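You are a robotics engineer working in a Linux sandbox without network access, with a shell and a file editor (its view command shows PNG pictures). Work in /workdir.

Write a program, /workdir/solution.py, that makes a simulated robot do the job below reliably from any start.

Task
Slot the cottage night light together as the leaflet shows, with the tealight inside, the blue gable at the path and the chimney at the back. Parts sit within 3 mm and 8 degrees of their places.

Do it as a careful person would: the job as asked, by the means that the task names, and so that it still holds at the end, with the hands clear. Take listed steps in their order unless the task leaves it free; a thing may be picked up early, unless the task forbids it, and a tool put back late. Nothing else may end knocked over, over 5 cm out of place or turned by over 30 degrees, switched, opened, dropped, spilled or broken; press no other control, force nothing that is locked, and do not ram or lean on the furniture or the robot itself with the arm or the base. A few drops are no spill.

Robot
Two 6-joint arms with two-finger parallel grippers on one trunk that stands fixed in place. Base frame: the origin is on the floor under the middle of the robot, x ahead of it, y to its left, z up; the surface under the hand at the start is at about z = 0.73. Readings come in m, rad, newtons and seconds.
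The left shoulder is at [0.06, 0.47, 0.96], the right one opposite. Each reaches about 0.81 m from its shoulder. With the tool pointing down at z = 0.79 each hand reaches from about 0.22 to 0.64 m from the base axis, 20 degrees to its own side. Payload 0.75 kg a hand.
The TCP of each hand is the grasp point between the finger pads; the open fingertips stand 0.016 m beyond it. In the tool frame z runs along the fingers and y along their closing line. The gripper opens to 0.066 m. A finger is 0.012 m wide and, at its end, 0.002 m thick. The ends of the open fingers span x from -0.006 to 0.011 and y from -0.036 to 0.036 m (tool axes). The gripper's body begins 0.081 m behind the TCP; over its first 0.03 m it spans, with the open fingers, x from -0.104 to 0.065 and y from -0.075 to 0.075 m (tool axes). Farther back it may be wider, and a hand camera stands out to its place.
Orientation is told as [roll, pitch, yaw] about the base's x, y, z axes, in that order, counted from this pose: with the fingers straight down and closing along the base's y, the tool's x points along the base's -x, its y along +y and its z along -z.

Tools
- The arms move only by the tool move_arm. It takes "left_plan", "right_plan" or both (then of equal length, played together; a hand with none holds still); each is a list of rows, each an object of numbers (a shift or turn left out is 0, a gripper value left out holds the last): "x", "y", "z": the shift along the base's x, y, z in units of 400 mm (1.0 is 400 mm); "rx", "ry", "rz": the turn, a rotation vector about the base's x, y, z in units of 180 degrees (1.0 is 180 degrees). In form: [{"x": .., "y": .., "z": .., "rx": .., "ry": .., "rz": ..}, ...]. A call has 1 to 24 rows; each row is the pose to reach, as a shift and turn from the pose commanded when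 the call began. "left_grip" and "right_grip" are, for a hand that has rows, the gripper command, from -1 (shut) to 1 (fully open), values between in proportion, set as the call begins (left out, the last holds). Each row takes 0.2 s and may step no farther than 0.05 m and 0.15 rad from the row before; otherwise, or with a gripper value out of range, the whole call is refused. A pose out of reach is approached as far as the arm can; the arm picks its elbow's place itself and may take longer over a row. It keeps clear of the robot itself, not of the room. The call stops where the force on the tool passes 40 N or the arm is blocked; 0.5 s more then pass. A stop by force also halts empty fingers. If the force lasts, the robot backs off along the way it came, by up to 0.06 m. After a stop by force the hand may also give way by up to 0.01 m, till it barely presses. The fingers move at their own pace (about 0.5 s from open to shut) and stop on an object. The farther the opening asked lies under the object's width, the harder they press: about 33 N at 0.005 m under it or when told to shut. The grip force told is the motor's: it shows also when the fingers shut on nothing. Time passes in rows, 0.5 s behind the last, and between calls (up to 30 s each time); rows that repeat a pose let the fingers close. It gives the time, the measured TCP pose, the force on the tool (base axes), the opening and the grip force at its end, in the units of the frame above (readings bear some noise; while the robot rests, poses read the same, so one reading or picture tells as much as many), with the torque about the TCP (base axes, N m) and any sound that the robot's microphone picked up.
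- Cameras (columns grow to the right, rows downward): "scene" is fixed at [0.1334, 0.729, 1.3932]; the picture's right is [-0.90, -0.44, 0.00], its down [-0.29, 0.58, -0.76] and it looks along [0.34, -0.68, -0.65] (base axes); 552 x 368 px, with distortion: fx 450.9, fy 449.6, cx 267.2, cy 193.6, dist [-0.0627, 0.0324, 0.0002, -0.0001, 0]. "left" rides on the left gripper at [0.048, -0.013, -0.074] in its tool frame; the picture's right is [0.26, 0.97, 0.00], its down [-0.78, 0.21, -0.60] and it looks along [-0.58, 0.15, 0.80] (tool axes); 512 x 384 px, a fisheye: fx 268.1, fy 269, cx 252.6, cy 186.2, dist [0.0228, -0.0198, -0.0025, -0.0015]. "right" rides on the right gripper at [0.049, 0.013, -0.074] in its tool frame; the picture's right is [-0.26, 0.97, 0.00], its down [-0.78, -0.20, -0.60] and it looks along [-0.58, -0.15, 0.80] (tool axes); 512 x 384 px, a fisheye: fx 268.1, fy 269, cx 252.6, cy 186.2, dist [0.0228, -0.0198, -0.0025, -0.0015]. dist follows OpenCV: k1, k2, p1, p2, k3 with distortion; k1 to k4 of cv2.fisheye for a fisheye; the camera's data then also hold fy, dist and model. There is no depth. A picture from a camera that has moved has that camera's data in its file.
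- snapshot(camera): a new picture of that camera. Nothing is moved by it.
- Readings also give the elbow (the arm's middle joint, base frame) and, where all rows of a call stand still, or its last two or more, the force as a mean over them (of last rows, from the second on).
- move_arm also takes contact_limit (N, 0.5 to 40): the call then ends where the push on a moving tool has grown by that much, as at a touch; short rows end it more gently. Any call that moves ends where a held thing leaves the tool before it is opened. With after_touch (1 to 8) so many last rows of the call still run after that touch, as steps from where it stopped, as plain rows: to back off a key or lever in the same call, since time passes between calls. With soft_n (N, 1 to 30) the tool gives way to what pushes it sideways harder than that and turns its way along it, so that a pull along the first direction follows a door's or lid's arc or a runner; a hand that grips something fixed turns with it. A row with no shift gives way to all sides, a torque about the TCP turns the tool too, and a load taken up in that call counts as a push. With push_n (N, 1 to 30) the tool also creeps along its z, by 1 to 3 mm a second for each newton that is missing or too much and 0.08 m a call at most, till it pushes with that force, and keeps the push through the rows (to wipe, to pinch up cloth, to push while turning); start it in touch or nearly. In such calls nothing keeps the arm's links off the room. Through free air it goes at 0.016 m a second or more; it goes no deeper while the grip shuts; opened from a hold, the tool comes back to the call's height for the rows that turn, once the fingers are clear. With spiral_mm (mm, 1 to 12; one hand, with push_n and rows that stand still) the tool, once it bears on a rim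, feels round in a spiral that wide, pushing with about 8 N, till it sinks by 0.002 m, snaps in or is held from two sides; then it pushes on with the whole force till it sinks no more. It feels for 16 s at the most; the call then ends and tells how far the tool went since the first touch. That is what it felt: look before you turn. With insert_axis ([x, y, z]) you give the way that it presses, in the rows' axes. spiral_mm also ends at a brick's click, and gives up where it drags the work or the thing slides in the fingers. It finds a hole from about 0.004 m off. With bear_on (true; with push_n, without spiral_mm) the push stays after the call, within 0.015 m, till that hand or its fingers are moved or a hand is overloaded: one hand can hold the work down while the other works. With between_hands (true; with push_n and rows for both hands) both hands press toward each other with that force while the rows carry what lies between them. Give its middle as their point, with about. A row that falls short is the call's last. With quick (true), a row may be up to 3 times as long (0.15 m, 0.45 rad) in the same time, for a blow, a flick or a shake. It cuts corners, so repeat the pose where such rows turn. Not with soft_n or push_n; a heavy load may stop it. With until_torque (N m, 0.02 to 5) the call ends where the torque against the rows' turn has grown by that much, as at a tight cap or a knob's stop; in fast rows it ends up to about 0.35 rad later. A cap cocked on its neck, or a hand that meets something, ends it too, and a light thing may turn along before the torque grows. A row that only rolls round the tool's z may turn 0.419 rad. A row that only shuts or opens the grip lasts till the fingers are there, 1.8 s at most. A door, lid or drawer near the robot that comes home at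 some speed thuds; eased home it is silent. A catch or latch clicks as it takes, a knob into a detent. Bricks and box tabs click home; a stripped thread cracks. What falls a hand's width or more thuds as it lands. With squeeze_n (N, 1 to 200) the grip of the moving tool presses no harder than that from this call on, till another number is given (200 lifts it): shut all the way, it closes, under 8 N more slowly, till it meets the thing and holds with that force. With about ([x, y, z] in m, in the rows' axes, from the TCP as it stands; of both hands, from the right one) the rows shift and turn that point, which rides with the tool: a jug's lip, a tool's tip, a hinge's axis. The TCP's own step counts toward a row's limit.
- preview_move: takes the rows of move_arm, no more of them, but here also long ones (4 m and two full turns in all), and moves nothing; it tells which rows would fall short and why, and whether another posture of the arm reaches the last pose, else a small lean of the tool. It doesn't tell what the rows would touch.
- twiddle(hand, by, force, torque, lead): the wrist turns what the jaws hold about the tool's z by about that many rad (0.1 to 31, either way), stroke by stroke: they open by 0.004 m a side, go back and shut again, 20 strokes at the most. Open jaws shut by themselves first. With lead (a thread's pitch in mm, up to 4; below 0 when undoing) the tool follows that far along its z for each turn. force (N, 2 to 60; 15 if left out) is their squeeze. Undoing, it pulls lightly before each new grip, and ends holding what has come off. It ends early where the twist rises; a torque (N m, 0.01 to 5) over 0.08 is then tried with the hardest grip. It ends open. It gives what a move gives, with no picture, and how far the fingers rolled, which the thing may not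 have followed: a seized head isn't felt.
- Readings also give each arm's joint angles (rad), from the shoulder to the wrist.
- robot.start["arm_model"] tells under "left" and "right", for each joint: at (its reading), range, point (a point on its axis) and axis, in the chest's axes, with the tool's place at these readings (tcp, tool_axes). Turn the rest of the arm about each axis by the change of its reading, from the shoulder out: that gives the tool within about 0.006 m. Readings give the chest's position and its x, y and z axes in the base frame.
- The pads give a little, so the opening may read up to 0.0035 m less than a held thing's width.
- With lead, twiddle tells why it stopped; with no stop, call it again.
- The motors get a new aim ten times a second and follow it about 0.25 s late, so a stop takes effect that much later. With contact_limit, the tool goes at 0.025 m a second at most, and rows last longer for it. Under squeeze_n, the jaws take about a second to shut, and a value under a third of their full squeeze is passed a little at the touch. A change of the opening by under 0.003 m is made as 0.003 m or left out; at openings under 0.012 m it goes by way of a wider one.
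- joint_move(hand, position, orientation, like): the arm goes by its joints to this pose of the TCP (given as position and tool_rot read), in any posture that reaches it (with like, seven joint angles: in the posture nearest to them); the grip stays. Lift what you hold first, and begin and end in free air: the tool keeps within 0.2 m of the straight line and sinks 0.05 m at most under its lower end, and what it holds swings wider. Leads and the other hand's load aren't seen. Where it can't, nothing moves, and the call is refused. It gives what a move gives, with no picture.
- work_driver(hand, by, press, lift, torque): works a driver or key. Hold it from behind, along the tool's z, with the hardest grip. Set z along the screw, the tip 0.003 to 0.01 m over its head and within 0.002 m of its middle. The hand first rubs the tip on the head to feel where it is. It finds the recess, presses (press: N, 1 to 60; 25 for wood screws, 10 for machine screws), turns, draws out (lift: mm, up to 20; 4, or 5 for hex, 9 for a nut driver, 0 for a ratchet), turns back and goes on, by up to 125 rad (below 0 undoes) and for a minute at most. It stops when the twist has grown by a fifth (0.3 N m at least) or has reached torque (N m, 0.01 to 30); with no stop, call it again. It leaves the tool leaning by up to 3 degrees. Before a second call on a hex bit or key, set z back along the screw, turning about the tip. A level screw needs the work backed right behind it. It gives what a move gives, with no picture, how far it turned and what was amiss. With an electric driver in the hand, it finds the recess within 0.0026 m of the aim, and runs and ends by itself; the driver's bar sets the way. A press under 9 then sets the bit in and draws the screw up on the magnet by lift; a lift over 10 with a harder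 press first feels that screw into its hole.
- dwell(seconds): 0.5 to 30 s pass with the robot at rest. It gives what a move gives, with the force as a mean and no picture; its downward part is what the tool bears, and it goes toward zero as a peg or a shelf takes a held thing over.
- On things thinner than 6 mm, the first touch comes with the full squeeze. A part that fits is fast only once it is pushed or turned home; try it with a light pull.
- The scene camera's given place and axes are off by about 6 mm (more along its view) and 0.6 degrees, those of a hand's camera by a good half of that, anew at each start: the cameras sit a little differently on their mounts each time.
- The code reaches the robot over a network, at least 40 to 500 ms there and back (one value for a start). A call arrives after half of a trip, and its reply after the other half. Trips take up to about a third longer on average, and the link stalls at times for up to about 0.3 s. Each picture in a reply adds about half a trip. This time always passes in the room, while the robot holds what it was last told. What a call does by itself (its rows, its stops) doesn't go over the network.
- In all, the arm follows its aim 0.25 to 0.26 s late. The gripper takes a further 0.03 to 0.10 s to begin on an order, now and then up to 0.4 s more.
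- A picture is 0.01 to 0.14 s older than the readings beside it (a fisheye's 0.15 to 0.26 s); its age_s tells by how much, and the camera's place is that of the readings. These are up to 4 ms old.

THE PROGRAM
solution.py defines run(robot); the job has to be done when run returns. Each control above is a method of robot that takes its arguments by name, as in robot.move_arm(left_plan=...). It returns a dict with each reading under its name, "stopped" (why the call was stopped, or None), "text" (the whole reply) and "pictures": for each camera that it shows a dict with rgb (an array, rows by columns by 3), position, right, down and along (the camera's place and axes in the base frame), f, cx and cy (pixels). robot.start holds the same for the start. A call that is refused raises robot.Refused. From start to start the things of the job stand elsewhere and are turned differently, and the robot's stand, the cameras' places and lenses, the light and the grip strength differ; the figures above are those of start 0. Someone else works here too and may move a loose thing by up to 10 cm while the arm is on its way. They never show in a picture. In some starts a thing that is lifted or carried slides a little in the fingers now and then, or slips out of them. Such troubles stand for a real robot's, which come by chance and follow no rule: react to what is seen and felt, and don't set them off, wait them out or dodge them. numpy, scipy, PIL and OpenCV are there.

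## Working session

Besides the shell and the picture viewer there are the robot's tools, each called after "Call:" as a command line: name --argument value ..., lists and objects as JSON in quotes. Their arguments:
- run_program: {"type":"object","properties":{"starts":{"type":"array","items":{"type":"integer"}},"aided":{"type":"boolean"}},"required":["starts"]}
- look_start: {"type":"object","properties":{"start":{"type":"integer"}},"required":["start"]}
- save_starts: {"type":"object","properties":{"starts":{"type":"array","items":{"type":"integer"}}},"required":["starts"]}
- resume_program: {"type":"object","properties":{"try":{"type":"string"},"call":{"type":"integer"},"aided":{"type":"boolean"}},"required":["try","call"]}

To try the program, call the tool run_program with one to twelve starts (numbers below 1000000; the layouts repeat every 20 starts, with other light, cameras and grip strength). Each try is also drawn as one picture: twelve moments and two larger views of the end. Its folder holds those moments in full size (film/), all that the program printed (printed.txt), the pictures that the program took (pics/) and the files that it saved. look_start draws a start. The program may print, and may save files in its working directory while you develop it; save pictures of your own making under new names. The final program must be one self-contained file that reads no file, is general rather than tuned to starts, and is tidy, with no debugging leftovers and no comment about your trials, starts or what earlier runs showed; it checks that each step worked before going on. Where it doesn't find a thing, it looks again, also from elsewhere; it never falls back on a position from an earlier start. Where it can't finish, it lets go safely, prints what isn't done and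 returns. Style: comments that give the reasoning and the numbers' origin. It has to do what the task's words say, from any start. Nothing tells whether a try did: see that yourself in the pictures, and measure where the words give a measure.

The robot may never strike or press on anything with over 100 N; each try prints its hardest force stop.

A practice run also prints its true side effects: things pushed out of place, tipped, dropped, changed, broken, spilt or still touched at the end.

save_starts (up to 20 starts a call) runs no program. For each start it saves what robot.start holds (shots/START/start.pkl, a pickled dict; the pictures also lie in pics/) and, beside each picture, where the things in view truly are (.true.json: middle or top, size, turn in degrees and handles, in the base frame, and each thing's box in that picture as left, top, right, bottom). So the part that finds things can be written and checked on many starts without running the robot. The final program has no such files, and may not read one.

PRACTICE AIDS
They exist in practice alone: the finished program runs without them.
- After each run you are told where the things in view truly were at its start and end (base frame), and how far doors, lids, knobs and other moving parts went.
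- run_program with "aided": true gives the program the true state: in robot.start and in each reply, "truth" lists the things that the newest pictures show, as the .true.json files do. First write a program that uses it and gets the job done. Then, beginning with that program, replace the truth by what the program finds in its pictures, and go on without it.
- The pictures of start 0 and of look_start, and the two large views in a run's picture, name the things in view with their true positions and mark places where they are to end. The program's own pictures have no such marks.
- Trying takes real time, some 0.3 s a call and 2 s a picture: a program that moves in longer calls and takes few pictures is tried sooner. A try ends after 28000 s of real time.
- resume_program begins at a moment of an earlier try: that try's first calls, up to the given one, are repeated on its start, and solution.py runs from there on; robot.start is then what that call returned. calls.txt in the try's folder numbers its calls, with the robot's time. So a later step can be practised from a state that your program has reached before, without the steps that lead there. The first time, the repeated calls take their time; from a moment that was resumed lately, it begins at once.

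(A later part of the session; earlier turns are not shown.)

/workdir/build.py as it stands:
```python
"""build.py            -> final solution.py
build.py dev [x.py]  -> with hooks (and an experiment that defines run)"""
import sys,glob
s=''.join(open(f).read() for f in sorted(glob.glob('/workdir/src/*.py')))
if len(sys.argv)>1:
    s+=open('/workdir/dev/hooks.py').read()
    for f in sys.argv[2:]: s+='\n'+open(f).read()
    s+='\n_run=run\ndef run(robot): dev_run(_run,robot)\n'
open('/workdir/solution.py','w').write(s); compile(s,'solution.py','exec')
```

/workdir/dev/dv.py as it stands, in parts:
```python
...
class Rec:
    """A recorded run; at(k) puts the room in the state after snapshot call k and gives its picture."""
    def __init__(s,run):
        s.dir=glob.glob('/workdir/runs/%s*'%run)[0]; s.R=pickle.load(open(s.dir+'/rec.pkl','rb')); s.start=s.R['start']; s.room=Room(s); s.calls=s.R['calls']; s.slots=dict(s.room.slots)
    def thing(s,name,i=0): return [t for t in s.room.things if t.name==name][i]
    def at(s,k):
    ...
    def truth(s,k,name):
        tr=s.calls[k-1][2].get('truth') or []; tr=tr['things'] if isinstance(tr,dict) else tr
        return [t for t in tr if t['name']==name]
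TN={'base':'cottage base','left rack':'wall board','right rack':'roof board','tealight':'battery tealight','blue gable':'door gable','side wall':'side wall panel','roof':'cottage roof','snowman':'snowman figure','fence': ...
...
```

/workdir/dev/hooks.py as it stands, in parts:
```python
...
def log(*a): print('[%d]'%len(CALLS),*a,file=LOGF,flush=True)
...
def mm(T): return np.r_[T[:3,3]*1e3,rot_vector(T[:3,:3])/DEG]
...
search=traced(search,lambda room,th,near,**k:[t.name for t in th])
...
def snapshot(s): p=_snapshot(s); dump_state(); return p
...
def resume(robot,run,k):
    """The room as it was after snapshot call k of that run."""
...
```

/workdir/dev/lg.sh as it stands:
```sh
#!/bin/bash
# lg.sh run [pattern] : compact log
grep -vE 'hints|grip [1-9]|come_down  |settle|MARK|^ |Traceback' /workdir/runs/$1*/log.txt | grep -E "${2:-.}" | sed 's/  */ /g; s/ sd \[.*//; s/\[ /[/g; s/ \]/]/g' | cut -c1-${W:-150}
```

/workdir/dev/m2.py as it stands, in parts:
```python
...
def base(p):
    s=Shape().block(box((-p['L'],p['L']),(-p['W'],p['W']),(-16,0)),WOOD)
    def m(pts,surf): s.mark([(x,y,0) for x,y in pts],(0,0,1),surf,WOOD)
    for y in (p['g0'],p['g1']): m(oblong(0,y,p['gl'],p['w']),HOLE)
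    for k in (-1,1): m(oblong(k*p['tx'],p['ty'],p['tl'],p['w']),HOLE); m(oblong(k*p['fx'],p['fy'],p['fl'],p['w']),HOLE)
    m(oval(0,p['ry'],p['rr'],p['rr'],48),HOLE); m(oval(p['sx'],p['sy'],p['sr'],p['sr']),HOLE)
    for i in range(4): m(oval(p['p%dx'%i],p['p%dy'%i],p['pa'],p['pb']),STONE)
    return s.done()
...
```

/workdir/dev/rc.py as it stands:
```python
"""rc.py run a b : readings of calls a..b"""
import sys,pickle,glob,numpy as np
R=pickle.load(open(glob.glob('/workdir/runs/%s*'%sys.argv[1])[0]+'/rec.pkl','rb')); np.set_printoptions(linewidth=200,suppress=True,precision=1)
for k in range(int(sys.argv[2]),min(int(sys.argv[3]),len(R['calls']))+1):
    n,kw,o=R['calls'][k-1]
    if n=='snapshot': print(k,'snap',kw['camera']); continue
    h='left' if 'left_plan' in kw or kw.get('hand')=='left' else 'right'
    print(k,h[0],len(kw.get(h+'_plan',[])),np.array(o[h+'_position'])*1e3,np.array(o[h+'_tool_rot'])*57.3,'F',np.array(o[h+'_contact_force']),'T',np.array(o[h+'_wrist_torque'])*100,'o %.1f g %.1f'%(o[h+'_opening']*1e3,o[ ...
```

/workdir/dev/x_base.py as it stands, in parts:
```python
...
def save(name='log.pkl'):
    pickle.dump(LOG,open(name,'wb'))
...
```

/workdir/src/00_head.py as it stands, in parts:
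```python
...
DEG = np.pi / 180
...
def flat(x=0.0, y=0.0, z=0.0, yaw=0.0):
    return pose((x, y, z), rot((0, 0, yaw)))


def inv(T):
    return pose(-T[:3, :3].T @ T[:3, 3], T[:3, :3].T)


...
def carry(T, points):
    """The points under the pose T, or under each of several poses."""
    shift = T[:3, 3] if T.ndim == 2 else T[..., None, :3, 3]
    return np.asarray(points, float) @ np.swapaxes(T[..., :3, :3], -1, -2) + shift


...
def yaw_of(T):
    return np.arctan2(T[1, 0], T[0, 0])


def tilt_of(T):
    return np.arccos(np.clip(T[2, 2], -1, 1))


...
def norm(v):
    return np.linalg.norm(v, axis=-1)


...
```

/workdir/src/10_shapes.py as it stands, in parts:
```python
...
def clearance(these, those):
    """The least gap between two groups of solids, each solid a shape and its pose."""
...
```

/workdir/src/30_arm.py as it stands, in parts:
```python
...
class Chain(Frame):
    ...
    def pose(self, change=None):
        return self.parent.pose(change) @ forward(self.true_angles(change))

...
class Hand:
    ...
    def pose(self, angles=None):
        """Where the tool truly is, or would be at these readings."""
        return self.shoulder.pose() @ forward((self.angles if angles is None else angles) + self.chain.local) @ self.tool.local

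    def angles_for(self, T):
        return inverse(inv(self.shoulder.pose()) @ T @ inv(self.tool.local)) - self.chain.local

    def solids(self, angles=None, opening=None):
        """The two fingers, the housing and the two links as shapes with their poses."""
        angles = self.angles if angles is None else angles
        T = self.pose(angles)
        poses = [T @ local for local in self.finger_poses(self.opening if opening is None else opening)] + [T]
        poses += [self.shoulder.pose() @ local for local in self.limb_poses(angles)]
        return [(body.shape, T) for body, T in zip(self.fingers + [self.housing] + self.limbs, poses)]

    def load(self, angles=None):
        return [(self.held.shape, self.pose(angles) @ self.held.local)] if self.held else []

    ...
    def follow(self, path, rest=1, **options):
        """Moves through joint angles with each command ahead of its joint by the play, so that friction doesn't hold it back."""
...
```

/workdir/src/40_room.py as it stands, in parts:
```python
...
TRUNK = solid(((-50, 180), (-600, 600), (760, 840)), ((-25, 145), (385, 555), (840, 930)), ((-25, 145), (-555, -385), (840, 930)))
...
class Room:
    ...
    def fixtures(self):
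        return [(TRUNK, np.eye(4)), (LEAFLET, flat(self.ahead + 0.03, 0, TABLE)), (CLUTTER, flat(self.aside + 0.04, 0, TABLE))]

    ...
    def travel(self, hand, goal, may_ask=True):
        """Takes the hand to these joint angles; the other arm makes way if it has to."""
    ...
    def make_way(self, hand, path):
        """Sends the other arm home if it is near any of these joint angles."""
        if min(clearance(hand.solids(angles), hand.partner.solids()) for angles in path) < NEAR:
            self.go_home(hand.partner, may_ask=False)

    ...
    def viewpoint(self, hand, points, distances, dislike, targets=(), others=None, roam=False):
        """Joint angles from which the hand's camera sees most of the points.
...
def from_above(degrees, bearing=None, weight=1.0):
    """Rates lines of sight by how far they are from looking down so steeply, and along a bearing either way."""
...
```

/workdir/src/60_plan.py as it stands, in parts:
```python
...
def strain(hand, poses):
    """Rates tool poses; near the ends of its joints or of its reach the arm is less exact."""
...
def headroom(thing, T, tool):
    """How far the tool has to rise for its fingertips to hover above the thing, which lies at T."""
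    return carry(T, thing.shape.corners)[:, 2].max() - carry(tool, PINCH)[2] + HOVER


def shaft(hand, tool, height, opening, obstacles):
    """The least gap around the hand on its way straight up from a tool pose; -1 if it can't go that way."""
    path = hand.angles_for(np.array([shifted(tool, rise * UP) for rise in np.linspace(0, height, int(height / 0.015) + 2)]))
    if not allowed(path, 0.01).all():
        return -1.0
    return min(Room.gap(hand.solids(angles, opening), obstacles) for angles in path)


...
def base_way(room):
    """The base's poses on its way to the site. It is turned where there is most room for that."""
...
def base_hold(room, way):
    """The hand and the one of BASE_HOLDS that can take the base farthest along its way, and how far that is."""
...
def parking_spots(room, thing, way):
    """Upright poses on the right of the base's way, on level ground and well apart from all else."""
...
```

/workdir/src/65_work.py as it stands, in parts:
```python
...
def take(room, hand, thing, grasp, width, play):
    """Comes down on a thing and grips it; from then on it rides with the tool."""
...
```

```bash
cd /workdir; python -c "
from PIL import Image
im=Image.open('runs/020_start9/film/11_305s.png'); print(im.size)
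w,h=im.size
im.crop((int(w*.3),int(h*.2),int(w*.75),int(h*.75))).resize((1100,900),Image.LANCZOS).save('v/a.png')"; cat runs/020_start9/calls.txt | tail -8 | cut -c1-200; cat runs/020_start9/printed.txt | tail
```

```text
(640, 400)
127 292.1 s move_arm
128 293.2 s move_arm
129 294.9 s move_arm
130 300.2 s move_arm
131 301.1 s joint_move
132 302.5 s move_arm
133 304.0 s move_arm
134 304.9 s joint_move
s[-1:] * rest, **options)
    ~~~~~~~~~^^^^^^^^^^^^^^^^^^^^^^^^^^^^^^^^^^^^^^^^^^^^
  File "solution.py", line 2124, in send
    a=s.angles; c0=s.command; r=_send(s,commands,**o); MOVES.append((s.name,len(CALLS),a,c0,np.array(commands),s.angles,s.opening,o,s.bias.copy())); return r
                                ~~~~~^^^^^^^^^^^^^^^^
  File "solution.py", line 996, in send
    raise Trouble(f"the {self.name} arm was stopped: {reply['stopped']}")
<run_path>.Trouble: the left arm was stopped: stopped in row 2 (left hand): the held thing left the tool; the commanded pose is now the measured one
```

View /workdir/v/a.png

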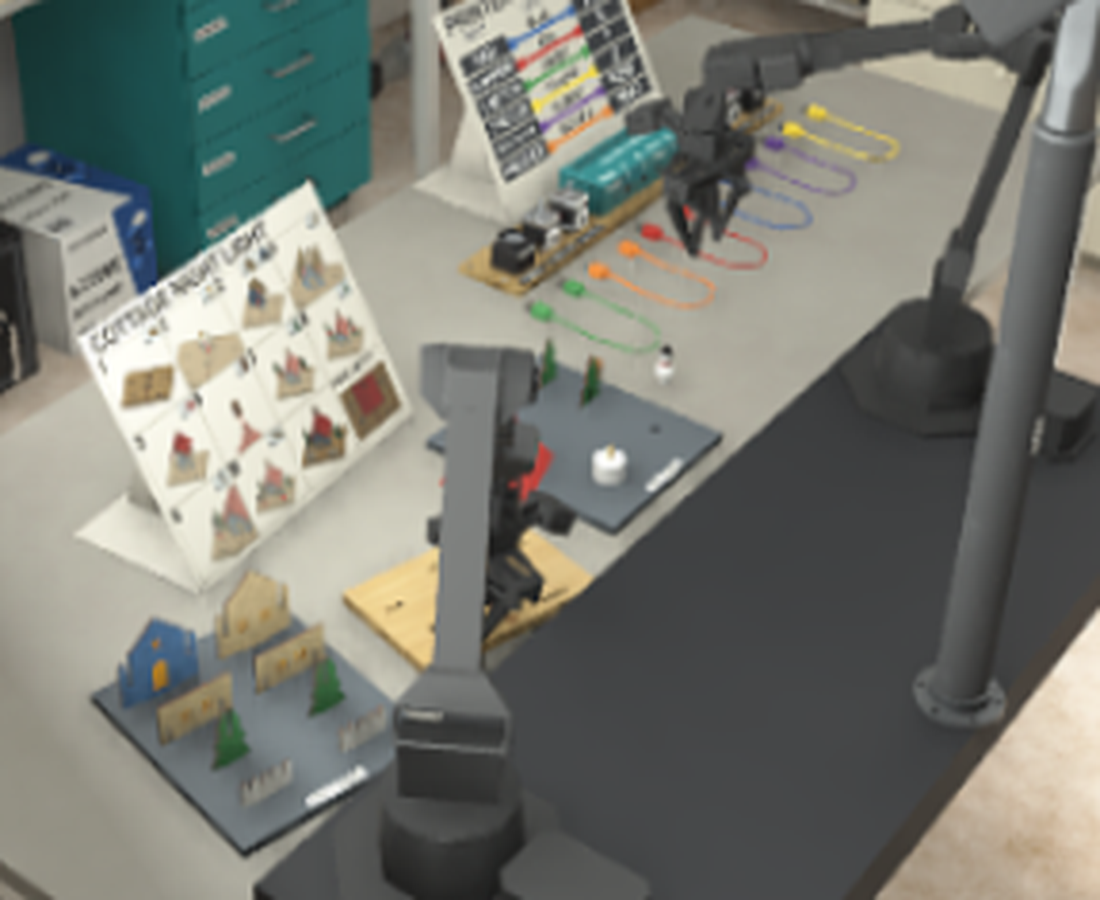

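```bash
cd /workdir; cat > dev/x7.py <<'E'
def run(robot):
    room=resume(robot,'020_start9',114); base=room.base
    way=base_way(room); hand,(grasp,width,play),count=base_hold(room,way); log(hand.name,count)
    room.make_way(hand, hand.angles_for(way[:count] @ grasp))
    take(room, hand, base, grasp, width, play)
    path = hand.angles_for(way[:count] @ inv(base.local))
    R=room.right
    pts=np.array([(0.18,0.12,0.83),(0.22,0.12,0.85),(0.27,0.12,0.76),(0.2,0.05,0.85)])
    q=room.viewpoint(R,pts,(0.25,0.35),from_above(15,Y),[base],[s for a in path[10:26:5] for s in hand.solids(a)])
    if q is not None: room.travel(R,q,may_ask=False)
    hand.follow(path[:14],rest=1)
    for i in range(14,27):
        try: hand.follow(path[i:i+1],rest=1)
        except Trouble as e: log(e); break
        o=CALLS[-1][2]
        log(i,'want',mm(hand.pose(path[i]))[:3],'is',mm(hand.pose())[:3],'dq mrad',((path[i]-hand.angles)*1e3).round(),'F',np.round(o['left_contact_force'],1),'open %.1f'%(hand.opening*1e3),'trunk',[round(clearance([s],[(TRUNK,np.eye(4))])*1e3) for s in hand.solids()])
        if i in (18,20,22,24): R.snapshot()
    R.snapshot(); hand.snapshot()
E
python build.py dev dev/x7.py
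```

```text
(no output)
```

Call:
resume_program --try "020_start9" --call 114 --aided true

```text
start 9: the program ran to its end; ended at 320 s after 37 calls; force stops 0; side effects: cottage base is still touched; picture: runs/021_start9/film.png
truly, at the start (base frame, m): cottage base middle [0.423, 0.048, 0.738], turned -177.0 degrees; door gable middle [0.498, 0.402, 0.783], turned -103.0 degrees; side wall panel middle [0.432, 0.417, 0.76], turned -103.0 degrees; tabbed tree half middle [0.37, 0.43, 0.769], turned -103.0 degrees; picket fence middle [0.31, 0.444, 0.753], turned -103.0 degrees; window gable middle [0.471, 0.285, 0.783], turned -103.0 degrees; side wall panel middle [0.406, 0.3, 0.76], turned -103.0 degrees; tabbed tree half middle [0.344, 0.313, 0.769], turned -103.0 degrees; picket fence middle [0.284, 0.327, 0.753], turned -103.0 degrees; pointed tree half middle [0.445, -0.315, 0.769], turned -90.0 degrees; pointed tree half middle [0.51, -0.315, 0.769], turned -90.0 degrees; battery tealight middle [0.327, -0.081, 0.75], turned 140.0 degrees; cottage roof middle [0.448, -0.123, 0.778], turned 18.0 degrees; chimney pot middle [0.475, -0.369, 0.743], turned -22.0 degrees; snowman figure middle [0.401, -0.422, 0.755], turned 30.0 degrees; wall board middle [0.39, 0.365, 0.736], turned -103.0 degrees
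truly, at the end (base frame, m): cottage base middle [0.339, 0.066, 0.738], turned -77.0 degrees; door gable middle [0.498, 0.402, 0.783], turned -103.0 degrees; side wall panel middle [0.432, 0.417, 0.76], turned -103.0 degrees; tabbed tree half middle [0.37, 0.43, 0.769], turned -103.0 degrees; picket fence middle [0.31, 0.444, 0.753], turned -103.0 degrees; window gable middle [0.471, 0.285, 0.783], turned -103.0 degrees; side wall panel middle [0.406, 0.3, 0.76], turned -103.0 degrees; tabbed tree half middle [0.344, 0.313, 0.769], turned -103.0 degrees; picket fence middle [0.284, 0.327, 0.753], turned -103.0 degrees; cottage roof middle [0.448, -0.123, 0.778], turned 18.0 degrees; roof board middle [0.415, -0.24, 0.736], turned -90.0 degrees; wall board middle [0.39, 0.365, 0.736], turned -103.0 degrees; cottage night light leaflet middle [0.69, 0.053, 0.863], turned -85.0 degrees
```

```bash
cd /workdir; tail -22 runs/021_start9/log.txt | sed 's/  */ /g' | cut -c1-200; ls runs/021_start9/pics
```

```text
[114] left 41
[115] > come_down left base lean 8
[120] fit001 ok base 0.98(446) chi 3.0
[121] grip 15.3 -> 15.2 moved [ 0.1 0.1 -0.2]
[126] settle 4 calls [-0. -1.7 -4.5] -> [ 0. -0.4 0.4 -0.2 -0.1 -0.2] p0.1
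[128] settle 2 calls [ 0. -0.4 -6.4] -> [ 0.4 0.7 -0.6 0.3 -0.4 0. ] p-0.0
[128] < come_down 0.3s
[130] grip 0.0 -> 12.3 moved [ 0. 0. -0.1]
[133] 14 want [335.66 175.31 757. ] is [332.53 174.92 757.26] dq mrad [ 6. 4. -6. 1. 1. -25.] F [ 5.6 -7.7 -1.1] open 13.6 trunk [50, 50, 49, 50, 50]
[134] 15 want [326.23 173.41 757.01] is [324.42 173.13 757.51] dq mrad [ 5. 2. -2. -2. -4. -28.] F [ 2.5 -1.5 -0.7] open 13.9 trunk [50, 50, 47, 50, 50]
[135] 16 want [317.04 170.58 757.01] is [317.1 170.38 757.42] dq mrad [ 2. 3. -4. -7. 5. -25.] F [ 4.4 -3.8 0.2] open 14.1 trunk [50, 50, 45, 50, 50]
[136] 17 want [308.18 166.84 757.02] is [310.6 167.67 757.68] dq mrad [ -2. -0. 3. -11. -3. -46.] F [-2.6 7.9 6.4] open 14.3 trunk [50, 50, 46, 50, 50]
[137] 18 want [299.73 162.24 757.02] is [305.3 163.6 758.18] dq mrad [ -8. 1. 4. -17. 1. -52.] F [-1.7 6.5 7. ] open 14.5 trunk [50, 50, 40, 50, 50]
[139] 19 want [291.78 156.83 757.03] is [297.66 157.91 758.45] dq mrad [-11. 1. 6. -7. -1. -55.] F [-0.1 7.2 6.6] open 14.7 trunk [50, 50, 34, 50, 50]
[140] 20 want [284.41 150.64 757.03] is [292.02 152.82 758.84] dq mrad [-13. 1. 7. -15. -3. -56.] F [-0.9 9.1 7.5] open 15.0 trunk [50, 50, 31, 50, 50]
[142] 21 want [277.69 143.76 757.03] is [283.6 145.27 758.82] dq mrad [-11. 3. 3. -10. 1. -47.] F [-0.7 8.5 7.7] open 14.7 trunk [50, 50, 26, 50, 50]
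[143] 22 want [271.7 136.23 757.03] is [278.68 139.37 758.71] dq mrad [-12. 3. 2. -18. -3. -57.] F [-0.6 8.3 8.8] open 15.0 trunk [50, 50, 23, 50, 50]
[145] 23 want [266.48 128.15 757.03] is [272.29 129.91 759. ] dq mrad [-10. 3. 4. -13. -4. -52.] F [-2.1 8.1 6.7] open 15.0 trunk [50, 50, 16, 50, 50]
[146] 24 want [262.09 119.58 757.02] is [267.59 120.98 758.97] dq mrad [ -9. 2. 4. -12. -4. -56.] F [-1.3 8.8 10.4] open 15.0 trunk [45, 50, 11, 50, 50]
[148] 25 want [258.58 110.63 757.02] is [262.65 112.26 759.01] dq mrad [ -5. 3. 2. -14. -6. -52.] F [-0.9 9.3 8.6] open 15.0 trunk [38, 50, 7, 50, 50]
[149] 26 want [255.98 101.36 757.01] is [258.75 102.13 758.98] dq mrad [ -1. 2. 6. -14. -10. -49.] F [-1.6 8.1 7. ] open 15.0 trunk [35, 50, 6, 50, 50]
[151] cpu 2.274088499 wall 50.08822464942932
138_left.json
138_left.png
145_left.json
145_left.png
165_right.json
165_right.png
168_right.json
168_right.png
171_right.json
171_right.png
174_right.json
174_right.png
177_right.json
177_right.png
178_left.json
178_left.png
```

```bash
cd /workdir; export OMP_NUM_THREADS=1 OPENBLAS_NUM_THREADS=1; cat > dev/d2.py <<'E'
from dv import *
r=Rec('020_start1'); r.at(509); room=r.room; p=r.thing('roof'); S=p.pose(); print(mm(S),tilt_of(S)/DEG, S[:3,2], r.truth(509,'cottage roof'))
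print(mm(room.racks[1].pose()), mm(room.base.pose()))
goal=room.base.pose()@p.seat; obs=room.solids([p])+room.fixtures()
for G in p.grasps:
    A,B=S@G,goal@G
    print('lean %.0f'%(np.arcsin(G[1,2])/DEG),'cz %.2f'%A[2,1],[('%.1f %.1f'%(strain(h,A),strain(h,B)),round(1e3*shaft(h,A,headroom(p,S,A),.0208,obs))) for h in room.hands], (room.right.angles_for(A)/DEG).round())
way=room.base.pose()[None]; print(len(parking_spots(room,p,way)))
for t in room.things: print(t.name,mm(t.pose()).round())
E
python dev/d2.py
```

```text
Traceback (most recent call last):
  File "/workdir/dev/d2.py", line 2, in <module>
    r=Rec('020_start1'); r.at(509); room=r.room; p=r.thing('roof'); S=p.pose(); print(mm(S),tilt_of(S)/DEG, S[:3,2], r.truth(509,'cottage roof'))
                         ~~~~^^^^^
  File "/workdir/dev/dv.py", line 27, in at
    S=s.R['states'][k]; room=s.room; F=room.belief.frames; room.belief.covariance=np.pad(S['cov'].astype(float),(0,6*len(F)-len(S['cov'])))
      ~~~~~~~~~~~~~^^^
KeyError: 509
```

```bash
cd /workdir; export OMP_NUM_THREADS=1 OPENBLAS_NUM_THREADS=1; python - <<'E'
import pickle
R=pickle.load(open('runs/020_start1/rec.pkl','rb')); print(sorted(R['states'])[-12:], len(R['calls']))
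E
sed -i 's/509/508/g' dev/d2.py; python dev/d2.py
```

```text
[467, 481, 482, 500, 501, 507, 508, 509, 512, 515, 518, 521] 525Traceback (most recent call last):
  File "/workdir/dev/d2.py", line 2, in <module>
    r=Rec('020_start1'); r.at(508); room=r.room; p=r.thing('roof'); S=p.pose(); print(mm(S),tilt_of(S)/DEG, S[:3,2], r.truth(508,'cottage roof'))
                         ~~~~^^^^^
  File "/workdir/dev/dv.py", line 27, in at
    S=s.R['states'][k]; room=s.room; F=room.belief.frames; room.belief.covariance=np.pad(S['cov'].astype(float),(0,6*len(F)-len(S['cov'])))
      ~~~~~~~~~~~~~^^^
KeyError: 508
```

```bash
cd /workdir; export OMP_NUM_THREADS=1 OPENBLAS_NUM_THREADS=1; sed -i "s#glob.glob('/workdir/runs/%s\*'%run)\[0\]#sorted(glob.glob('/workdir/runs/%s*'%run))[0]#" dev/dv.py; sed -i "s#glob.glob('/workdir/runs/%s\*'%sys.argv\[1\])\[0\]#sorted(glob.glob('/workdir/runs/%s*'%sys.argv[1]))[0]#" dev/rc.py; sed -i 's#/workdir/runs/$1\*/log.txt#/workdir/runs/$1/log.txt#' dev/lg.sh; python dev/d2.py
```

```text
[ 521.36 -183.36  779.39   -4.82    5.23   83.98] 6.49339338485016 [0.01 0.11 0.99] [{'name': 'cottage roof', 'centre': [0.516, -0.187, 0.772], 'size': [0.112, 0.1, 0.073], 'yaw': 84.0, 'tilt': 6, 'foot_top_z': [0.73, 0.814]}]
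[ 448.46 -274.7   742.41   -0.11   -0.12  -89.2 ] [342.01  50.27 745.33   0.12  -0.43  -0.09]
lean -56 cz 0.11 [('inf 1.5', -1000), ('1.2 inf', 18)] [ 48.  43.  99. -92.  48. -55.]
lean -56 cz -0.11 [('inf 1.5', -1000), ('1.2 inf', 34)] [ 48.  42. 100. -92.  47. 125.]
lean -48 cz 0.11 [('inf 1.0', -1000), ('0.9 inf', 38)] [ 47.  41.  97. -78.  43. -69.]
lean -48 cz -0.11 [('inf 1.0', -1000), ('0.9 inf', 37)] [ 46.  40.  97. -78.  43. 110.]
lean -40 cz 0.11 [('inf 0.7', -1000), ('0.7 inf', 40)] [ 45.  40.  93. -61.  42. -86.]
lean -40 cz -0.11 [('inf 0.7', -1000), ('0.7 inf', 37)] [ 44.  40.  93. -61.  42.  93.]
lean -32 cz 0.11 [('inf 0.5', -1000), ('0.5 inf', 39)] [  43.   41.   88.  -45.   45. -103.]
lean -32 cz -0.11 [('inf 0.5', -1000), ('0.5 inf', 37)] [ 42.  40.  88. -45.  44.  77.]
lean -24 cz 0.11 [('inf 0.3', -1000), ('0.3 inf', 39)] [  41.   42.   82.  -31.   50. -116.]
lean -24 cz -0.11 [('inf 0.3', -1000), ('0.3 inf', 37)] [ 40.  42.  81. -31.  50.  63.]
lean -16 cz 0.11 [('inf 0.2', -1000), ('0.2 inf', 39)] [  38.   44.   74.  -21.   58. -126.]
lean -16 cz -0.11 [('inf 0.1', -1000), ('0.2 inf', 38)] [ 38.  44.  74. -21.  58.  53.]
lean -8 cz 0.11 [('inf 0.1', -1000), ('0.2 inf', 38)] [  36.   48.   66.  -13.   67. -133.]
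lean -8 cz -0.11 [('inf 0.1', -1000), ('0.2 inf', 38)] [ 36.  48.  66. -13.  67.  46.]
lean 0 cz 0.11 [('inf 0.1', -1000), ('0.4 inf', 38)] [  34.   53.   56.   -7.   78. -138.]
lean 0 cz -0.11 [('inf 0.0', -1000), ('0.3 inf', 38)] [34. 53. 55. -7. 78. 41.]
lean 8 cz 0.11 [('inf 0.2', -1000), ('1.1 inf', 31)] [  32.   60.   43.   -2.   90. -141.]
lean 8 cz -0.11 [('inf 0.1', -1000), ('1.1 1.2', 30)] [32. 60. 42. -2. 90. 39.]
lean 16 cz 0.11 [('inf 0.3', -1000), ('inf 0.4', -1000)] [  31.   74.   15.    3.  110. -142.]
lean 16 cz -0.11 [('inf 0.2', -1000), ('inf 0.4', -1000)] [ 30.  76.  11.   3. 111.  38.]
lean 24 cz 0.11 [('inf inf', -1000), ('inf 0.3', -1000)] [  29.   77.   11.    8.  117. -141.]
lean 24 cz -0.11 [('inf 0.5', -1000), ('inf 0.4', -1000)] [ 29.  77.  11.   8. 117.  38.]
lean 32 cz 0.11 [('inf inf', -1000), ('inf 0.4', -1000)] [  28.   78.   11.   12.  123. -141.]
lean 32 cz -0.11 [('inf 1.5', -1000), ('inf 0.5', -1000)] [ 27.  78.  11.  12. 122.  39.]
lean 40 cz 0.11 [('inf inf', -1000), ('inf 0.7', -1000)] [  26.   80.   11.   17.  128. -139.]
lean 40 cz -0.11 [('inf inf', -1000), ('inf 0.7', -1000)] [ 26.  80.  11.  17. 127.  40.]
lean 48 cz 0.11 [('inf inf', -1000), ('inf 1.0', -1000)] [  25.   81.   11.   23.  133. -137.]
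lean 48 cz -0.11 [('inf inf', -1000), ('inf 1.0', -1000)] [ 25.  81.  11.  23. 132.  42.]
lean 56 cz 0.11 [('inf inf', -1000), ('inf 1.3', -1000)] [  24.   83.   11.   29.  137. -134.]
lean 56 cz -0.11 [('inf inf', -1000), ('inf 1.3', -1000)] [ 24.  83.  11.  29. 137.  45.]
0
base [342.  50. 745.   0.  -0.  -0.]
left rack [460. 310. 742.  -0.   0. -90.]
right rack [ 448. -275.  742.   -0.   -0.  -89.]
tealight [342.  72. 736.  -0.  -1. -45.]
blue gable [342.  40. 745.  -0.  -1.   0.]
window gable [342. 104. 746.   0.  -0.   0.]
side wall [307.  72. 745.   1.  -0. -90.]
side wall [378.  72. 746.   0.  -0. -90.]
roof [ 521. -183.  779.   -5.    5.   84.]
chimney pot [ 326. -264.  741.    0.   -0.    0.]
tabbed tree half [426. 370. 744.  -2.   1. -90.]
tabbed tree half [426. 250. 744.  -1.   1. -90.]
pointed tree half [ 479. -350.  735.   -0.    0.  -89.]
pointed tree half [ 545. -349.  735.   -0.    0.  -89.]
snowman [ 464. -499.  738.   -0.    0.    2.]
fence [365. 370. 744.  -0.   0. -90.]
fence [365. 250. 744.  -0.   0. -90.]
```

```bash
cd /workdir; for r in 020_start1 020_start2 020_start3 020_start6 020_start8 020_start13 020_start15 019_start0 018_start0 017_start0; do echo -n "$r: "; grep SLIDE runs/$r/log.txt | python -c "
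import sys,re
for l in sys.stdin:
    n=re.search(r'SLIDE (.*?) \[',l).group(1); v=[float(x) for x in re.findall(r'-?\d+\.\d*',l.split('SLIDE')[1])]
    print(n[:4]+('' if abs(v[2])<1.8 and abs(v[0])<2 and abs(v[4])<2.5 else '(%.0f,%.0f,%.0fd)'%(v[0],v[2],v[4])),end=' ')
print()"; done; grep -n -B12 -A3 "left the tool" runs/018_start0/log.txt | cut -c1-160 | head -40
```

```text
020_start1: teal blue wind side side 
020_start2: teal blue wind(1,6,-1d) side side roof chim(-0,1,-4d) tabb tabb poin(1,2,4d) poin snow fenc fenc 
020_start3: teal blue wind side side roof chim tabb tabb poin poin snow fenc fenc 
020_start6: teal blue wind side side roof chim tabb(0,4,0d) tabb poin poin snow(-0,-2,-0d) fenc fenc 
020_start8: teal blue wind(0,4,0d) side side roof chim(0,-1,4d) tabb tabb poin poin snow fenc fenc 
020_start13: teal blue(0,6,-1d) wind(-0,9,1d) side side roof chim tabb tabb(-1,4,0d) poin(1,4,4d) poin(3,-0,0d) snow fenc(1,3,1d) fenc 
020_start15: teal blue wind side side roof chim tabb tabb poin poin snow fenc fenc 
019_start0: roof chim tabb tabb(0,6,1d) poin poin snow fenc(1,8,2d) fenc(1,3,0d) 
018_start0: 
017_start0: 
26-[467]   look off [ 0.4  0.6 -0. ] [ 0.8 -0.   0.2] sd [0.2 0.4 0.2 0.4 0.3 0.1]
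27-[467] < slot_in  11.6s
28-[467] side wall off [1.7 5.8 1.4] yaw 1.2 tilt 0.8/0 | base off [1.2 5.7 1.4] yaw 1.0 tilt 0.1/0
29-[468] MARK side wall
30-[468] > come_down right roof lean 24
31-[475] fit007 ok roof 0.95(202) chi 7.5
32-[476]   grip 20.8 -> 20.6 moved [ 0.  -1.1 -0.1]
33-[480]   settle 3 calls [ 0.   1.  -4.9] -> [-0.4 -0.3  1.2  0.2  0.2 -0.4] p-0.0
34-[485]   settle 4 calls [ 0.3 -0.4 -4.8] -> [-0.5 -0.1  0.2 -0.   0.1 -0. ] p0.2
35-[485] < come_down  1.3s
36-[487]   grip 0.0 -> 10.9 moved [ 0.3  0.1 -0.1]
37-[488] > slot_in right roof
38:[490] STOPPED stopped in row 13 (right hand): the held thing left the tool; the commanded pose is now the measured one
39:[491] < slot_in TROUBLE the right arm was stopped: stopped in row 13 (right hand): the held thing left the tool; the commanded pose is now the measured one
40-[491] Traceback (most recent call last):
41-  File "solution.py", line 2028, in dev_run
42-    try: body(r)
--
55-           ~~~~~~~~~~~^^^^^^^^^^^^^^^^^^^^^^^^^^^
56-  File "solution.py", line 1269, in travel
57-    hand.follow(path[1:], rest=0)
58-    ~~~~~~~~~~~^^^^^^^^^^^^^^^^^^
59-  File "solution.py", line 1007, in follow
60-    self.send(commands + commands[-1:] * rest, **options)
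61-    ~~~~~~~~~^^^^^^^^^^^^^^^^^^^^^^^^^^^^^^^^^^^^^^^^^^^^
62-  File "solution.py", line 2005, in send
63-    a=s.angles; c0=s.command; r=_send(s,commands,**o); MOVES.append((s.name,len(CALLS),a,c0,np.array(commands),s.angles,s.opening,o,s.bias.copy())); return r
64-                                ~~~~~^^^^^^^^^^^^^^^^
65-  File "solution.py", line 996, in send
66-    raise Trouble(f"the {self.name} arm was stopped: {reply['stopped']}")
67:<run_path>.Trouble: the right arm was stopped: stopped in row 13 (right hand): the held thing left the tool; the commanded pose is now the measured one
68-
69-[491] cpu 14.761322984 wall 127.29875040054321
```

```bash
cd /workdir; for r in 2 3 6 8 13 15; do echo "== $r"; grep -B3 SEATED runs/020_start$r/log.txt | grep -E "look off|SEATED" | sed 's/  */ /g; s/ sd \[.*//; s/\[ /[/g; s/ \]/]/g' | awk '/look off/{l=$0} /SEATED/{sub(/.*look off/,"",l); printf "%s%s;", substr($3,1,4), l} END{print ""}' | sed 's/\] \[/|/g'; done; ls runs/020_start2 | grep -v jpg; cat runs/020_start2/printed.txt | head
```

```text
== 2
teal [0.7 0.6 0.1|0.1 0.2 -0.];blue [-0.1 -0.4 -0.1|0. 0. 0.1];wind [-0.2 -0.5 -0.|-0. 0.2 -0.1];side [0.1 0.2 0.1|-0. 0. 0.];side [-0.4 -0.1 -0.|0.1 -0. 0.];roof [-0.1 -0.1 0.1|0.2 0.2 -0.2];chim [-0.6 -0.3 0.|-0.3 -0.1 0.];tabb [0.2 -0.1 0.|0.2 0.1 0.2];tabb [-0.1 0.4 0.1|0.1 0.1 0.1];poin [-0.3 -0.3 0.|0.1 -0. 0.2];poin [-0.3 0.3 0.|0. -0.3 -0.3];snow [-0.2 -0.1 -0.2|-0. 0. 0.];fenc [0.3 0.4 -0.2|0.3 0. 0.3];fenc [-0. 0.2 -0.3|-0.2 -0.1 -0.];
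== 3
teal [0.2 0.1 0.4|0.4 -0.2 0.];blue [0.1 -0.2 -0.1|0.2 -0.1 0.];wind [-0. -0.3 -0.1|0.4 0.1 -0.1];side [0.3 0.2 0.|-0. -0. 0.];side [-0.1 0.5 0.|0.2 -0. -0.1];roof [-0.1 -0.4 0.|0. 0.1 0.2];chim [0.4 0.2 0.3|-0.7 0.1 -0.];tabb [0.3 -0.3 -0.|-0.1 0.2 0.];tabb [-0.1 0.1 -0.|0.6 0.1 -0.2];poin [0.4 -0.2 0.|0.1 0.1 -0.];poin [0.3 -0.4 -0.1|-0.2 0.1 -0.3];snow [0.1 -0.3 -0.1|0.3 -0.1 -0.];fenc [-0.2 0. -0.3|-0. -0.1 -0.1];fenc [-0.2 0.2 -0.2|0.1 -0.1 -0.];
== 6
teal [0.6 -0.3 0.4|-0.2 -0.1 -0.];blue [0.1 -0.1 -0.1|-0.3 0.2 -0.1];wind [-0.3 -0.5 0.|-0. 0.1 -0.1];side [0.1 -0.1 -0.|-0.1 0.1 -0.1];side [0.2 0.1 0.|-0.3 -0. -0.2];roof [-0.4 -0.4 0.1|-0.2 0.1 0.];chim [0.2 -0.2 0.3|0.2 0. -0.1];tabb [0.2 -0.1 0.2|-0. 0.4 0.1];tabb [0. 0.3 0.|0. 0.2 0.1];poin [-0.5 -0.1 -0.|-0.2 0. -0.1];poin [-0.1 -0.3 0.2|0.1 0.2 -0.];snow [0.5 0. -0.1|-0.1 -0.2 -0.];fenc [-0.2 0.1 -0.3|0.3 -0.2 -0.1];fenc [-0. 0.2 -0.2|0.2 -0.1 -0.2];
== 8
teal [-0.3 0.1 0.3|0.3 0.1 -0.];blue [-0. -0.3 -0.|-0.5 -0.1 -0.1];wind [-0. -0.3 -0.|0.2 0. -0.1];side [-0.1 0.2 0.|-0.4 0.1 -0.1];side [0. 0.1 0.|-0.3 -0. 0.];roof [-0.3 0.1 -0.1|0.2 -0.1 -0.1];chim [-0.6 0.1 0.|0.6 0.3 0.1];tabb [0.2 -0.2 0.1|0.1 0.2 0.2];tabb [-0.3 0.5 0.2|0.2 0.2 -0.1];poin [-0.3 0.2 0.|-0.1 -0.1 -0.1];poin [-0.3 0.7 0.1|1.1 -0.3 0.];snow [0.1 0.1 -0.2|-0.2 0.1 0.];fenc [-0.3 0.1 -0.3|-0.2 0.2 0.1];fenc [-0.1 -0.1 -0.3|0.1 0.1 0.3];
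== 13
teal [-0.6 -0.1 0.3|0.1 0. -0.];blue [-0.2 -0.1 -0.2|-0.7 -0.4 -0.];wind [0. -0.2 0.1|0.4 -0.1 0.1];side [0.1 0.3 0.1|0.2 0.1 -0.];side [0.3 0.1 0.|-0.5 -0.1 -0.];roof [-0.7 -0.3 -0.|0. 0. -0.1];chim [0.1 -0.1 0.3|0.3 0.2 0.];tabb [0.3 -0.2 0.1|-0.1 0.2 0.];tabb [-0.1 0.1 0.1|0.1 0.1 -0.1];poin [0.4 -1.1 0.1|-0.8 0.1 -0.2];poin [-0.3 0. 0.1|-0.1 -0.2 -0.2];snow [0. -0.4 -0.2|0.1 -0.3 -0.];fenc [0.2 0.2 -0.3|0. -0. -0.1];fenc [-0.2 0.1 -0.1|-0.2 0.1 -0.1];
== 15
teal [0.1 -0.1 0.4|0.4 -0.1 0.];blue [0.2 -0.3 -0.|0.3 -0.1 -0.1];wind [0.1 -0.3 -0.|-0.3 0.2 -0.1];side [0. 0.2 0.|-0.3 -0. -0.];side [0. 0.2 0.1|0.3 -0. -0.1];roof [-0.3 -0.2 -0.1|0.2 0.1 0.];chim [0.2 -0.3 0.4|-0.1 -0.2 -0.];tabb [0.2 -0.2 0.2|-0.1 0.3 0.];tabb [-0.4 0.3 0.1|0. 0.1 -0.2];poin [0.3 -0.3 0.|0.1 0.1 -0.1];poin [-0.3 0.7 0.2|1.1 -0. -0.1];snow [0.3 -0.2 0.1|-0.5 -0.2 0.];fenc [0.1 0.2 -0.2|-0.1 0.2 0.2];fenc [-0.1 -0. -0.3|0.2 0. -0.1];
calls.txt
film
film.png
log.txt
pics
printed.txt
rec.pkl
solution.py
```

```bash
cd /workdir; export OMP_NUM_THREADS=1 OPENBLAS_NUM_THREADS=1; cat > dev/d3.py <<'E'
from dv import *
for run in sys.argv[1:]:
    r=Rec(run); k=max(r.R['states']); r.at(k); room=r.room; last={}
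    out=run+' '
    for p in room.parts:
        T=inv(room.base.pose()@p.seat)@p.pose(); out+='%s%s '%(p.name[:3],str(((carry(T,p.shape.middle)-p.shape.middle)*1e3).round(1)).replace('  ',' ').replace('[ ','['))
    print(out)
    # truth
    for n,kw,o in r.calls:
        if isinstance(o,dict) and o.get('truth'):
            tr=o['truth']; tr=tr['things'] if isinstance(tr,dict) else tr
            for t in tr: last[t['name']]=[t] if t['name'] not in last else ([u for u in last[t['name']] if norm(np.subtract(u['centre'],t['centre']))>.03]+[t])
    b=last['cottage base'][-1]; B=flat(*b['centre'][:2],b['centre'][2]+.008,yaw_of(room.base.pose())); out='   truth byaw %.0f/%.1f '%(b['yaw'],yaw_of(B)/DEG)
    for p in room.parts:
        want=carry(B@p.seat,p.shape.middle); t=min(last[TN.get(p.name,p.name)],key=lambda t:norm(want-t['centre']))
        out+='%s%s '%(p.name[:3],str((B[:3,:3].T@(t['centre']-want)*1e3).round().astype(int)).replace('  ',' ').replace('[ ','['))
    print(out)
E
python dev/d3.py 020_start2 020_start3 020_start6 020_start8 020_start13 020_start15
```

```text
020_start2 tea[0.7 0.5 0.1] blu[-0.1 0.1 -0.2] win[0.4 0.2 -0.1] sid[-0.6 0.8 -0. ] sid[0.1 0.3 -0. ] roo[0.  1.2 -0.3] chi[0.1 0.6 0. ] tab[0.5 0.2 0.2] tab[-0.4 -0.2 0.2] poi[-0.4 0.1 0. ] poi[-0.6 0.7 0. ] sno[-0.2 -0.1 -0.2] fen[0.3 0.3 -0.2] fen[0. -0. 0.] 
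   truth byaw -2/-2.2 tea[-1 0 -1] blu[-1 2 0] win[0 1 0] sid[-1 1 0] sid[-1 1 0] roo[0 4 1] chi[0 4 1] tab[0 0 0] tab[0 1 0] poi[0 1 0] poi[0 1 0] sno[0 0 1] fen[0 0 0] fen[1 -1 0] 
020_start3 tea[0.1 -0.  0.4] blu[0.3 0.2 -0.3] win[0.6 0.8 -0.2] sid[-0.5 0.1 -0.1] sid[-0.5 0.7 -0. ] roo[0.3 0.3 -0.2] chi[0.2 0.5 0.3] tab[0.6 0.5 0. ] tab[-0.5 -0.6 0. ] poi[0.7 -0.8 0. ] poi[0.6 -0.8 -0.1] sno[0.1 -0.5 -0.1] fen[-0.3 0. -0.3] fen[-0. 0. -0.] 
   truth byaw -1/-0.4 tea[0 0 -1] blu[0 0 0] win[1 1 0] sid[0 1 0] sid[1 0 0] roo[0 1 1] chi[1 1 0] tab[1 0 0] tab[1 1 0] poi[1 1 0] poi[1 1 0] sno[0 0 1] fen[0 0 0] fen[0 1 0] 
020_start6 tea[0.6 -0.2 0.4] blu[-0. -0. -0.1] win[0.5 -0.3 0.1] sid[-0.4 0.4 -0.1] sid[0.9 0.3 -0.1] roo[-0. -0. -0.3] chi[0. -0.1 0.4] tab[0.2 0.2 0.2] tab[-0.5 -0.1 0.3] poi[-0.6 0.2 -0. ] poi[-0.  0.1 0.2] sno[0.4 0.1 -0.1] fen[-0.2 -0. -0.3] fen[0. 0. -0.] 
   truth byaw -1/-0.6 tea[1 -1 -1] blu[0 0 0] win[0 0 0] sid[0 0 0] sid[0 -1 0] roo[0 -1 1] chi[0 -1 1] tab[0 0 0] tab[1 -1 0] poi[0 0 0] poi[0 -1 0] sno[-1 -1 1] fen[0 0 0] fen[0 -1 0] 
020_start8 tea[-0.4 -0.1 0.3] blu[0.3 0.1 -0. ] win[0.6 0.2 0. ] sid[-0.3 0.6 -0.1] sid[0.3 0.8 0. ] roo[0.2 1.2 -0.6] chi[-0.7 0.9 -0. ] tab[0.2 0.3 0.2] tab[-0.6 -0.6 0.3] poi[-0.6 0.5 0. ] poi[-0.6 0.5 0.1] sno[0.1 0.2 -0.2] fen[-0.2 0.2 -0.3] fen[0. 0. -0.] 
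   truth byaw -2/-1.7 tea[0 0 -1] blu[-1 0 0] win[0 0 0] sid[0 1 0] sid[0 0 0] roo[0 1 1] chi[0 1 0] tab[0 1 0] tab[0 0 0] poi[0 2 0] poi[0 0 1] sno[0 1 1] fen[-1 -1 0] fen[-1 1 0] 
020_start13 tea[-0.7 -0.2 0.3] blu[0.3 -0. -0. ] win[1.4 1. -0.3] sid[0.2 0.3 -0. ] sid[-0.1 0.7 -0. ] roo[0.3 0.6 0.1] chi[0.5 -0.6 0.3] tab[0.4 0.3 0.2] tab[-0.6 -0.3 0.2] poi[0.6 -0.7 0.1] poi[-0.5 0.5 0.1] sno[-0.1 -0.5 -0.2] fen[0.2 0.1 -0.3] fen[0. -0. 0.] 
   truth byaw -1/-1.0 tea[1 0 -1] blu[0 0 0] win[1 0 0] sid[1 0 0] sid[1 1 0] roo[1 1 1] chi[1 1 0] tab[1 0 0] tab[1 1 0] poi[1 0 1] poi[1 1 0] sno[1 1 1] fen[0 0 0] fen[0 0 0] 
020_start15 tea[0. -0.2 0.4] blu[0.3 0.1 -0.1] win[0.5 0.3 0.1] sid[-0.3 0.6 -0. ] sid[0.6 0.6 -0. ] roo[0.6 0.4 -0.3] chi[-0.2 0.4 0.4] tab[0. 0.4 0.1] tab[-0.5 -0.3 0.3] poi[0.6 -0.3 0. ] poi[-0.5 0.5 0.1] sno[0.2 0. 0.1] fen[0.2 0.2 -0.2] fen[0. -0. -0.] 
   truth byaw -2/-1.2 tea[0 0 -1] blu[0 0 0] win[1 0 0] sid[1 0 0] sid[1 0 0] roo[1 0 1] chi[1 1 0] tab[0 1 0] tab[0 0 0] poi[0 1 0] poi[0 1 1] sno[0 0 1] fen[-1 -1 0] fen[0 1 0] 
```

```bash
cd /workdir; export OMP_NUM_THREADS=1 OPENBLAS_NUM_THREADS=1; cat > dev/d4.py <<'E'
from dv import *
r=Rec(sys.argv[1]); prev={}
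for k,(n,kw,o) in enumerate(r.calls):
    if isinstance(o,dict) and o.get('truth') and k>int(sys.argv[2]):
        tr=o['truth']; tr=tr['things'] if isinstance(tr,dict) else tr
        for t in tr:
            if t['name'] in sys.argv[3].split(','):
                v=(tuple(t['centre']),t['yaw'],t.get('tilt'))
                if prev.get(t['name'])!=v: print(k+1,t['name'],v)
                prev[t['name']]=v
E
python dev/d4.py 020_start2 640 "cottage roof,cottage base,door gable" | tail -40; grep -E "SEATED|> slot_in|> come" runs/020_start2/log.txt | tail -26 | cut -c1-50
```

```text
642 cottage base ((0.344, 0.051, 0.738), -2.0, 0)
642 door gable ((0.344, 0.041, 0.785), -2.0, 0)
642 cottage roof ((0.345, 0.074, 0.826), -2.0, 0)
682 door gable ((0.344, 0.041, 0.785), -2.0, 1)
682 cottage roof ((0.345, 0.075, 0.826), -2.0, 0)
683 door gable ((0.344, 0.041, 0.785), -2.0, 0)
683 cottage roof ((0.345, 0.074, 0.826), -2.0, 0)
684 cottage roof ((0.345, 0.073, 0.826), -2.0, 0)
685 door gable ((0.344, 0.041, 0.785), -2.0, 1)
685 cottage roof ((0.345, 0.075, 0.826), -2.0, 0)
686 door gable ((0.344, 0.042, 0.785), -2.0, 1)
686 cottage roof ((0.345, 0.076, 0.826), -2.0, 0)
687 door gable ((0.344, 0.041, 0.785), -2.0, 0)
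687 cottage roof ((0.345, 0.075, 0.826), -2.0, 0)
688 cottage roof ((0.345, 0.074, 0.826), -2.0, 0)
689 cottage roof ((0.345, 0.075, 0.826), -2.0, 0)
691 cottage roof ((0.345, 0.074, 0.826), -2.0, 0)
809 door gable ((0.343, 0.041, 0.785), -2.0, 0)
813 cottage roof ((0.345, 0.075, 0.826), -2.0, 0)
814 cottage roof ((0.345, 0.074, 0.826), -2.0, 0)
815 door gable ((0.344, 0.041, 0.785), -2.0, 0)
1068 door gable ((0.343, 0.041, 0.785), -2.0, 0)
1074 door gable ((0.344, 0.041, 0.785), -2.0, 0)
1075 cottage roof ((0.345, 0.075, 0.826), -2.0, 0)
1135 cottage roof ((0.345, 0.074, 0.826), -2.0, 0)
1146 door gable ((0.343, 0.043, 0.785), -2.0, 2)
1146 cottage roof ((0.345, 0.078, 0.826), -2.0, 0)
1147 cottage roof ((0.345, 0.077, 0.826), -3.0, 0)
[555] > slot_in right roof
[631] SEATED roof off [ 1.6 -2.2 -0.1] yaw -0.6 ti
[632] > come_down right chimney pot lean 46
[657] > slot_in right chimney pot
[700] SEATED chimney pot off [ 1.4 -1.3  0.6] yaw 
[701] > come_down left tabbed tree half lean 2
[720] > slot_in left tabbed tree half
[763] SEATED tabbed tree half off [ 0.8 -1.1  0.8]
[764] > come_down left tabbed tree half lean 1
[777] > slot_in left tabbed tree half
[826] SEATED tabbed tree half off [ 0.9 -2.3  0.2]
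[827] > come_down right pointed tree half lean 20
[841] > slot_in right pointed tree half
[910] SEATED pointed tree half off [ 0.5 -1.3  1. 
[911] > come_down right pointed tree half lean 32
[925] > slot_in right pointed tree half
[995] SEATED pointed tree half off [ 0.8 -2.2  0.4
[996] > come_down right snowman lean 10
[1010] > slot_in right snowman
[1086] SEATED snowman off [ 0.4 -0.7 -0.4] yaw 78.
[1087] > come_down left fence lean 12
[1101] > slot_in left fence
[1144] SEATED fence off [-0.3 -1.9 -0.1] yaw -1.0 
[1145] > come_down left fence lean 1
[1159] > slot_in left fence
[1217] SEATED fence off [ 0.3 -0.9  0.1] yaw -0.3 
```

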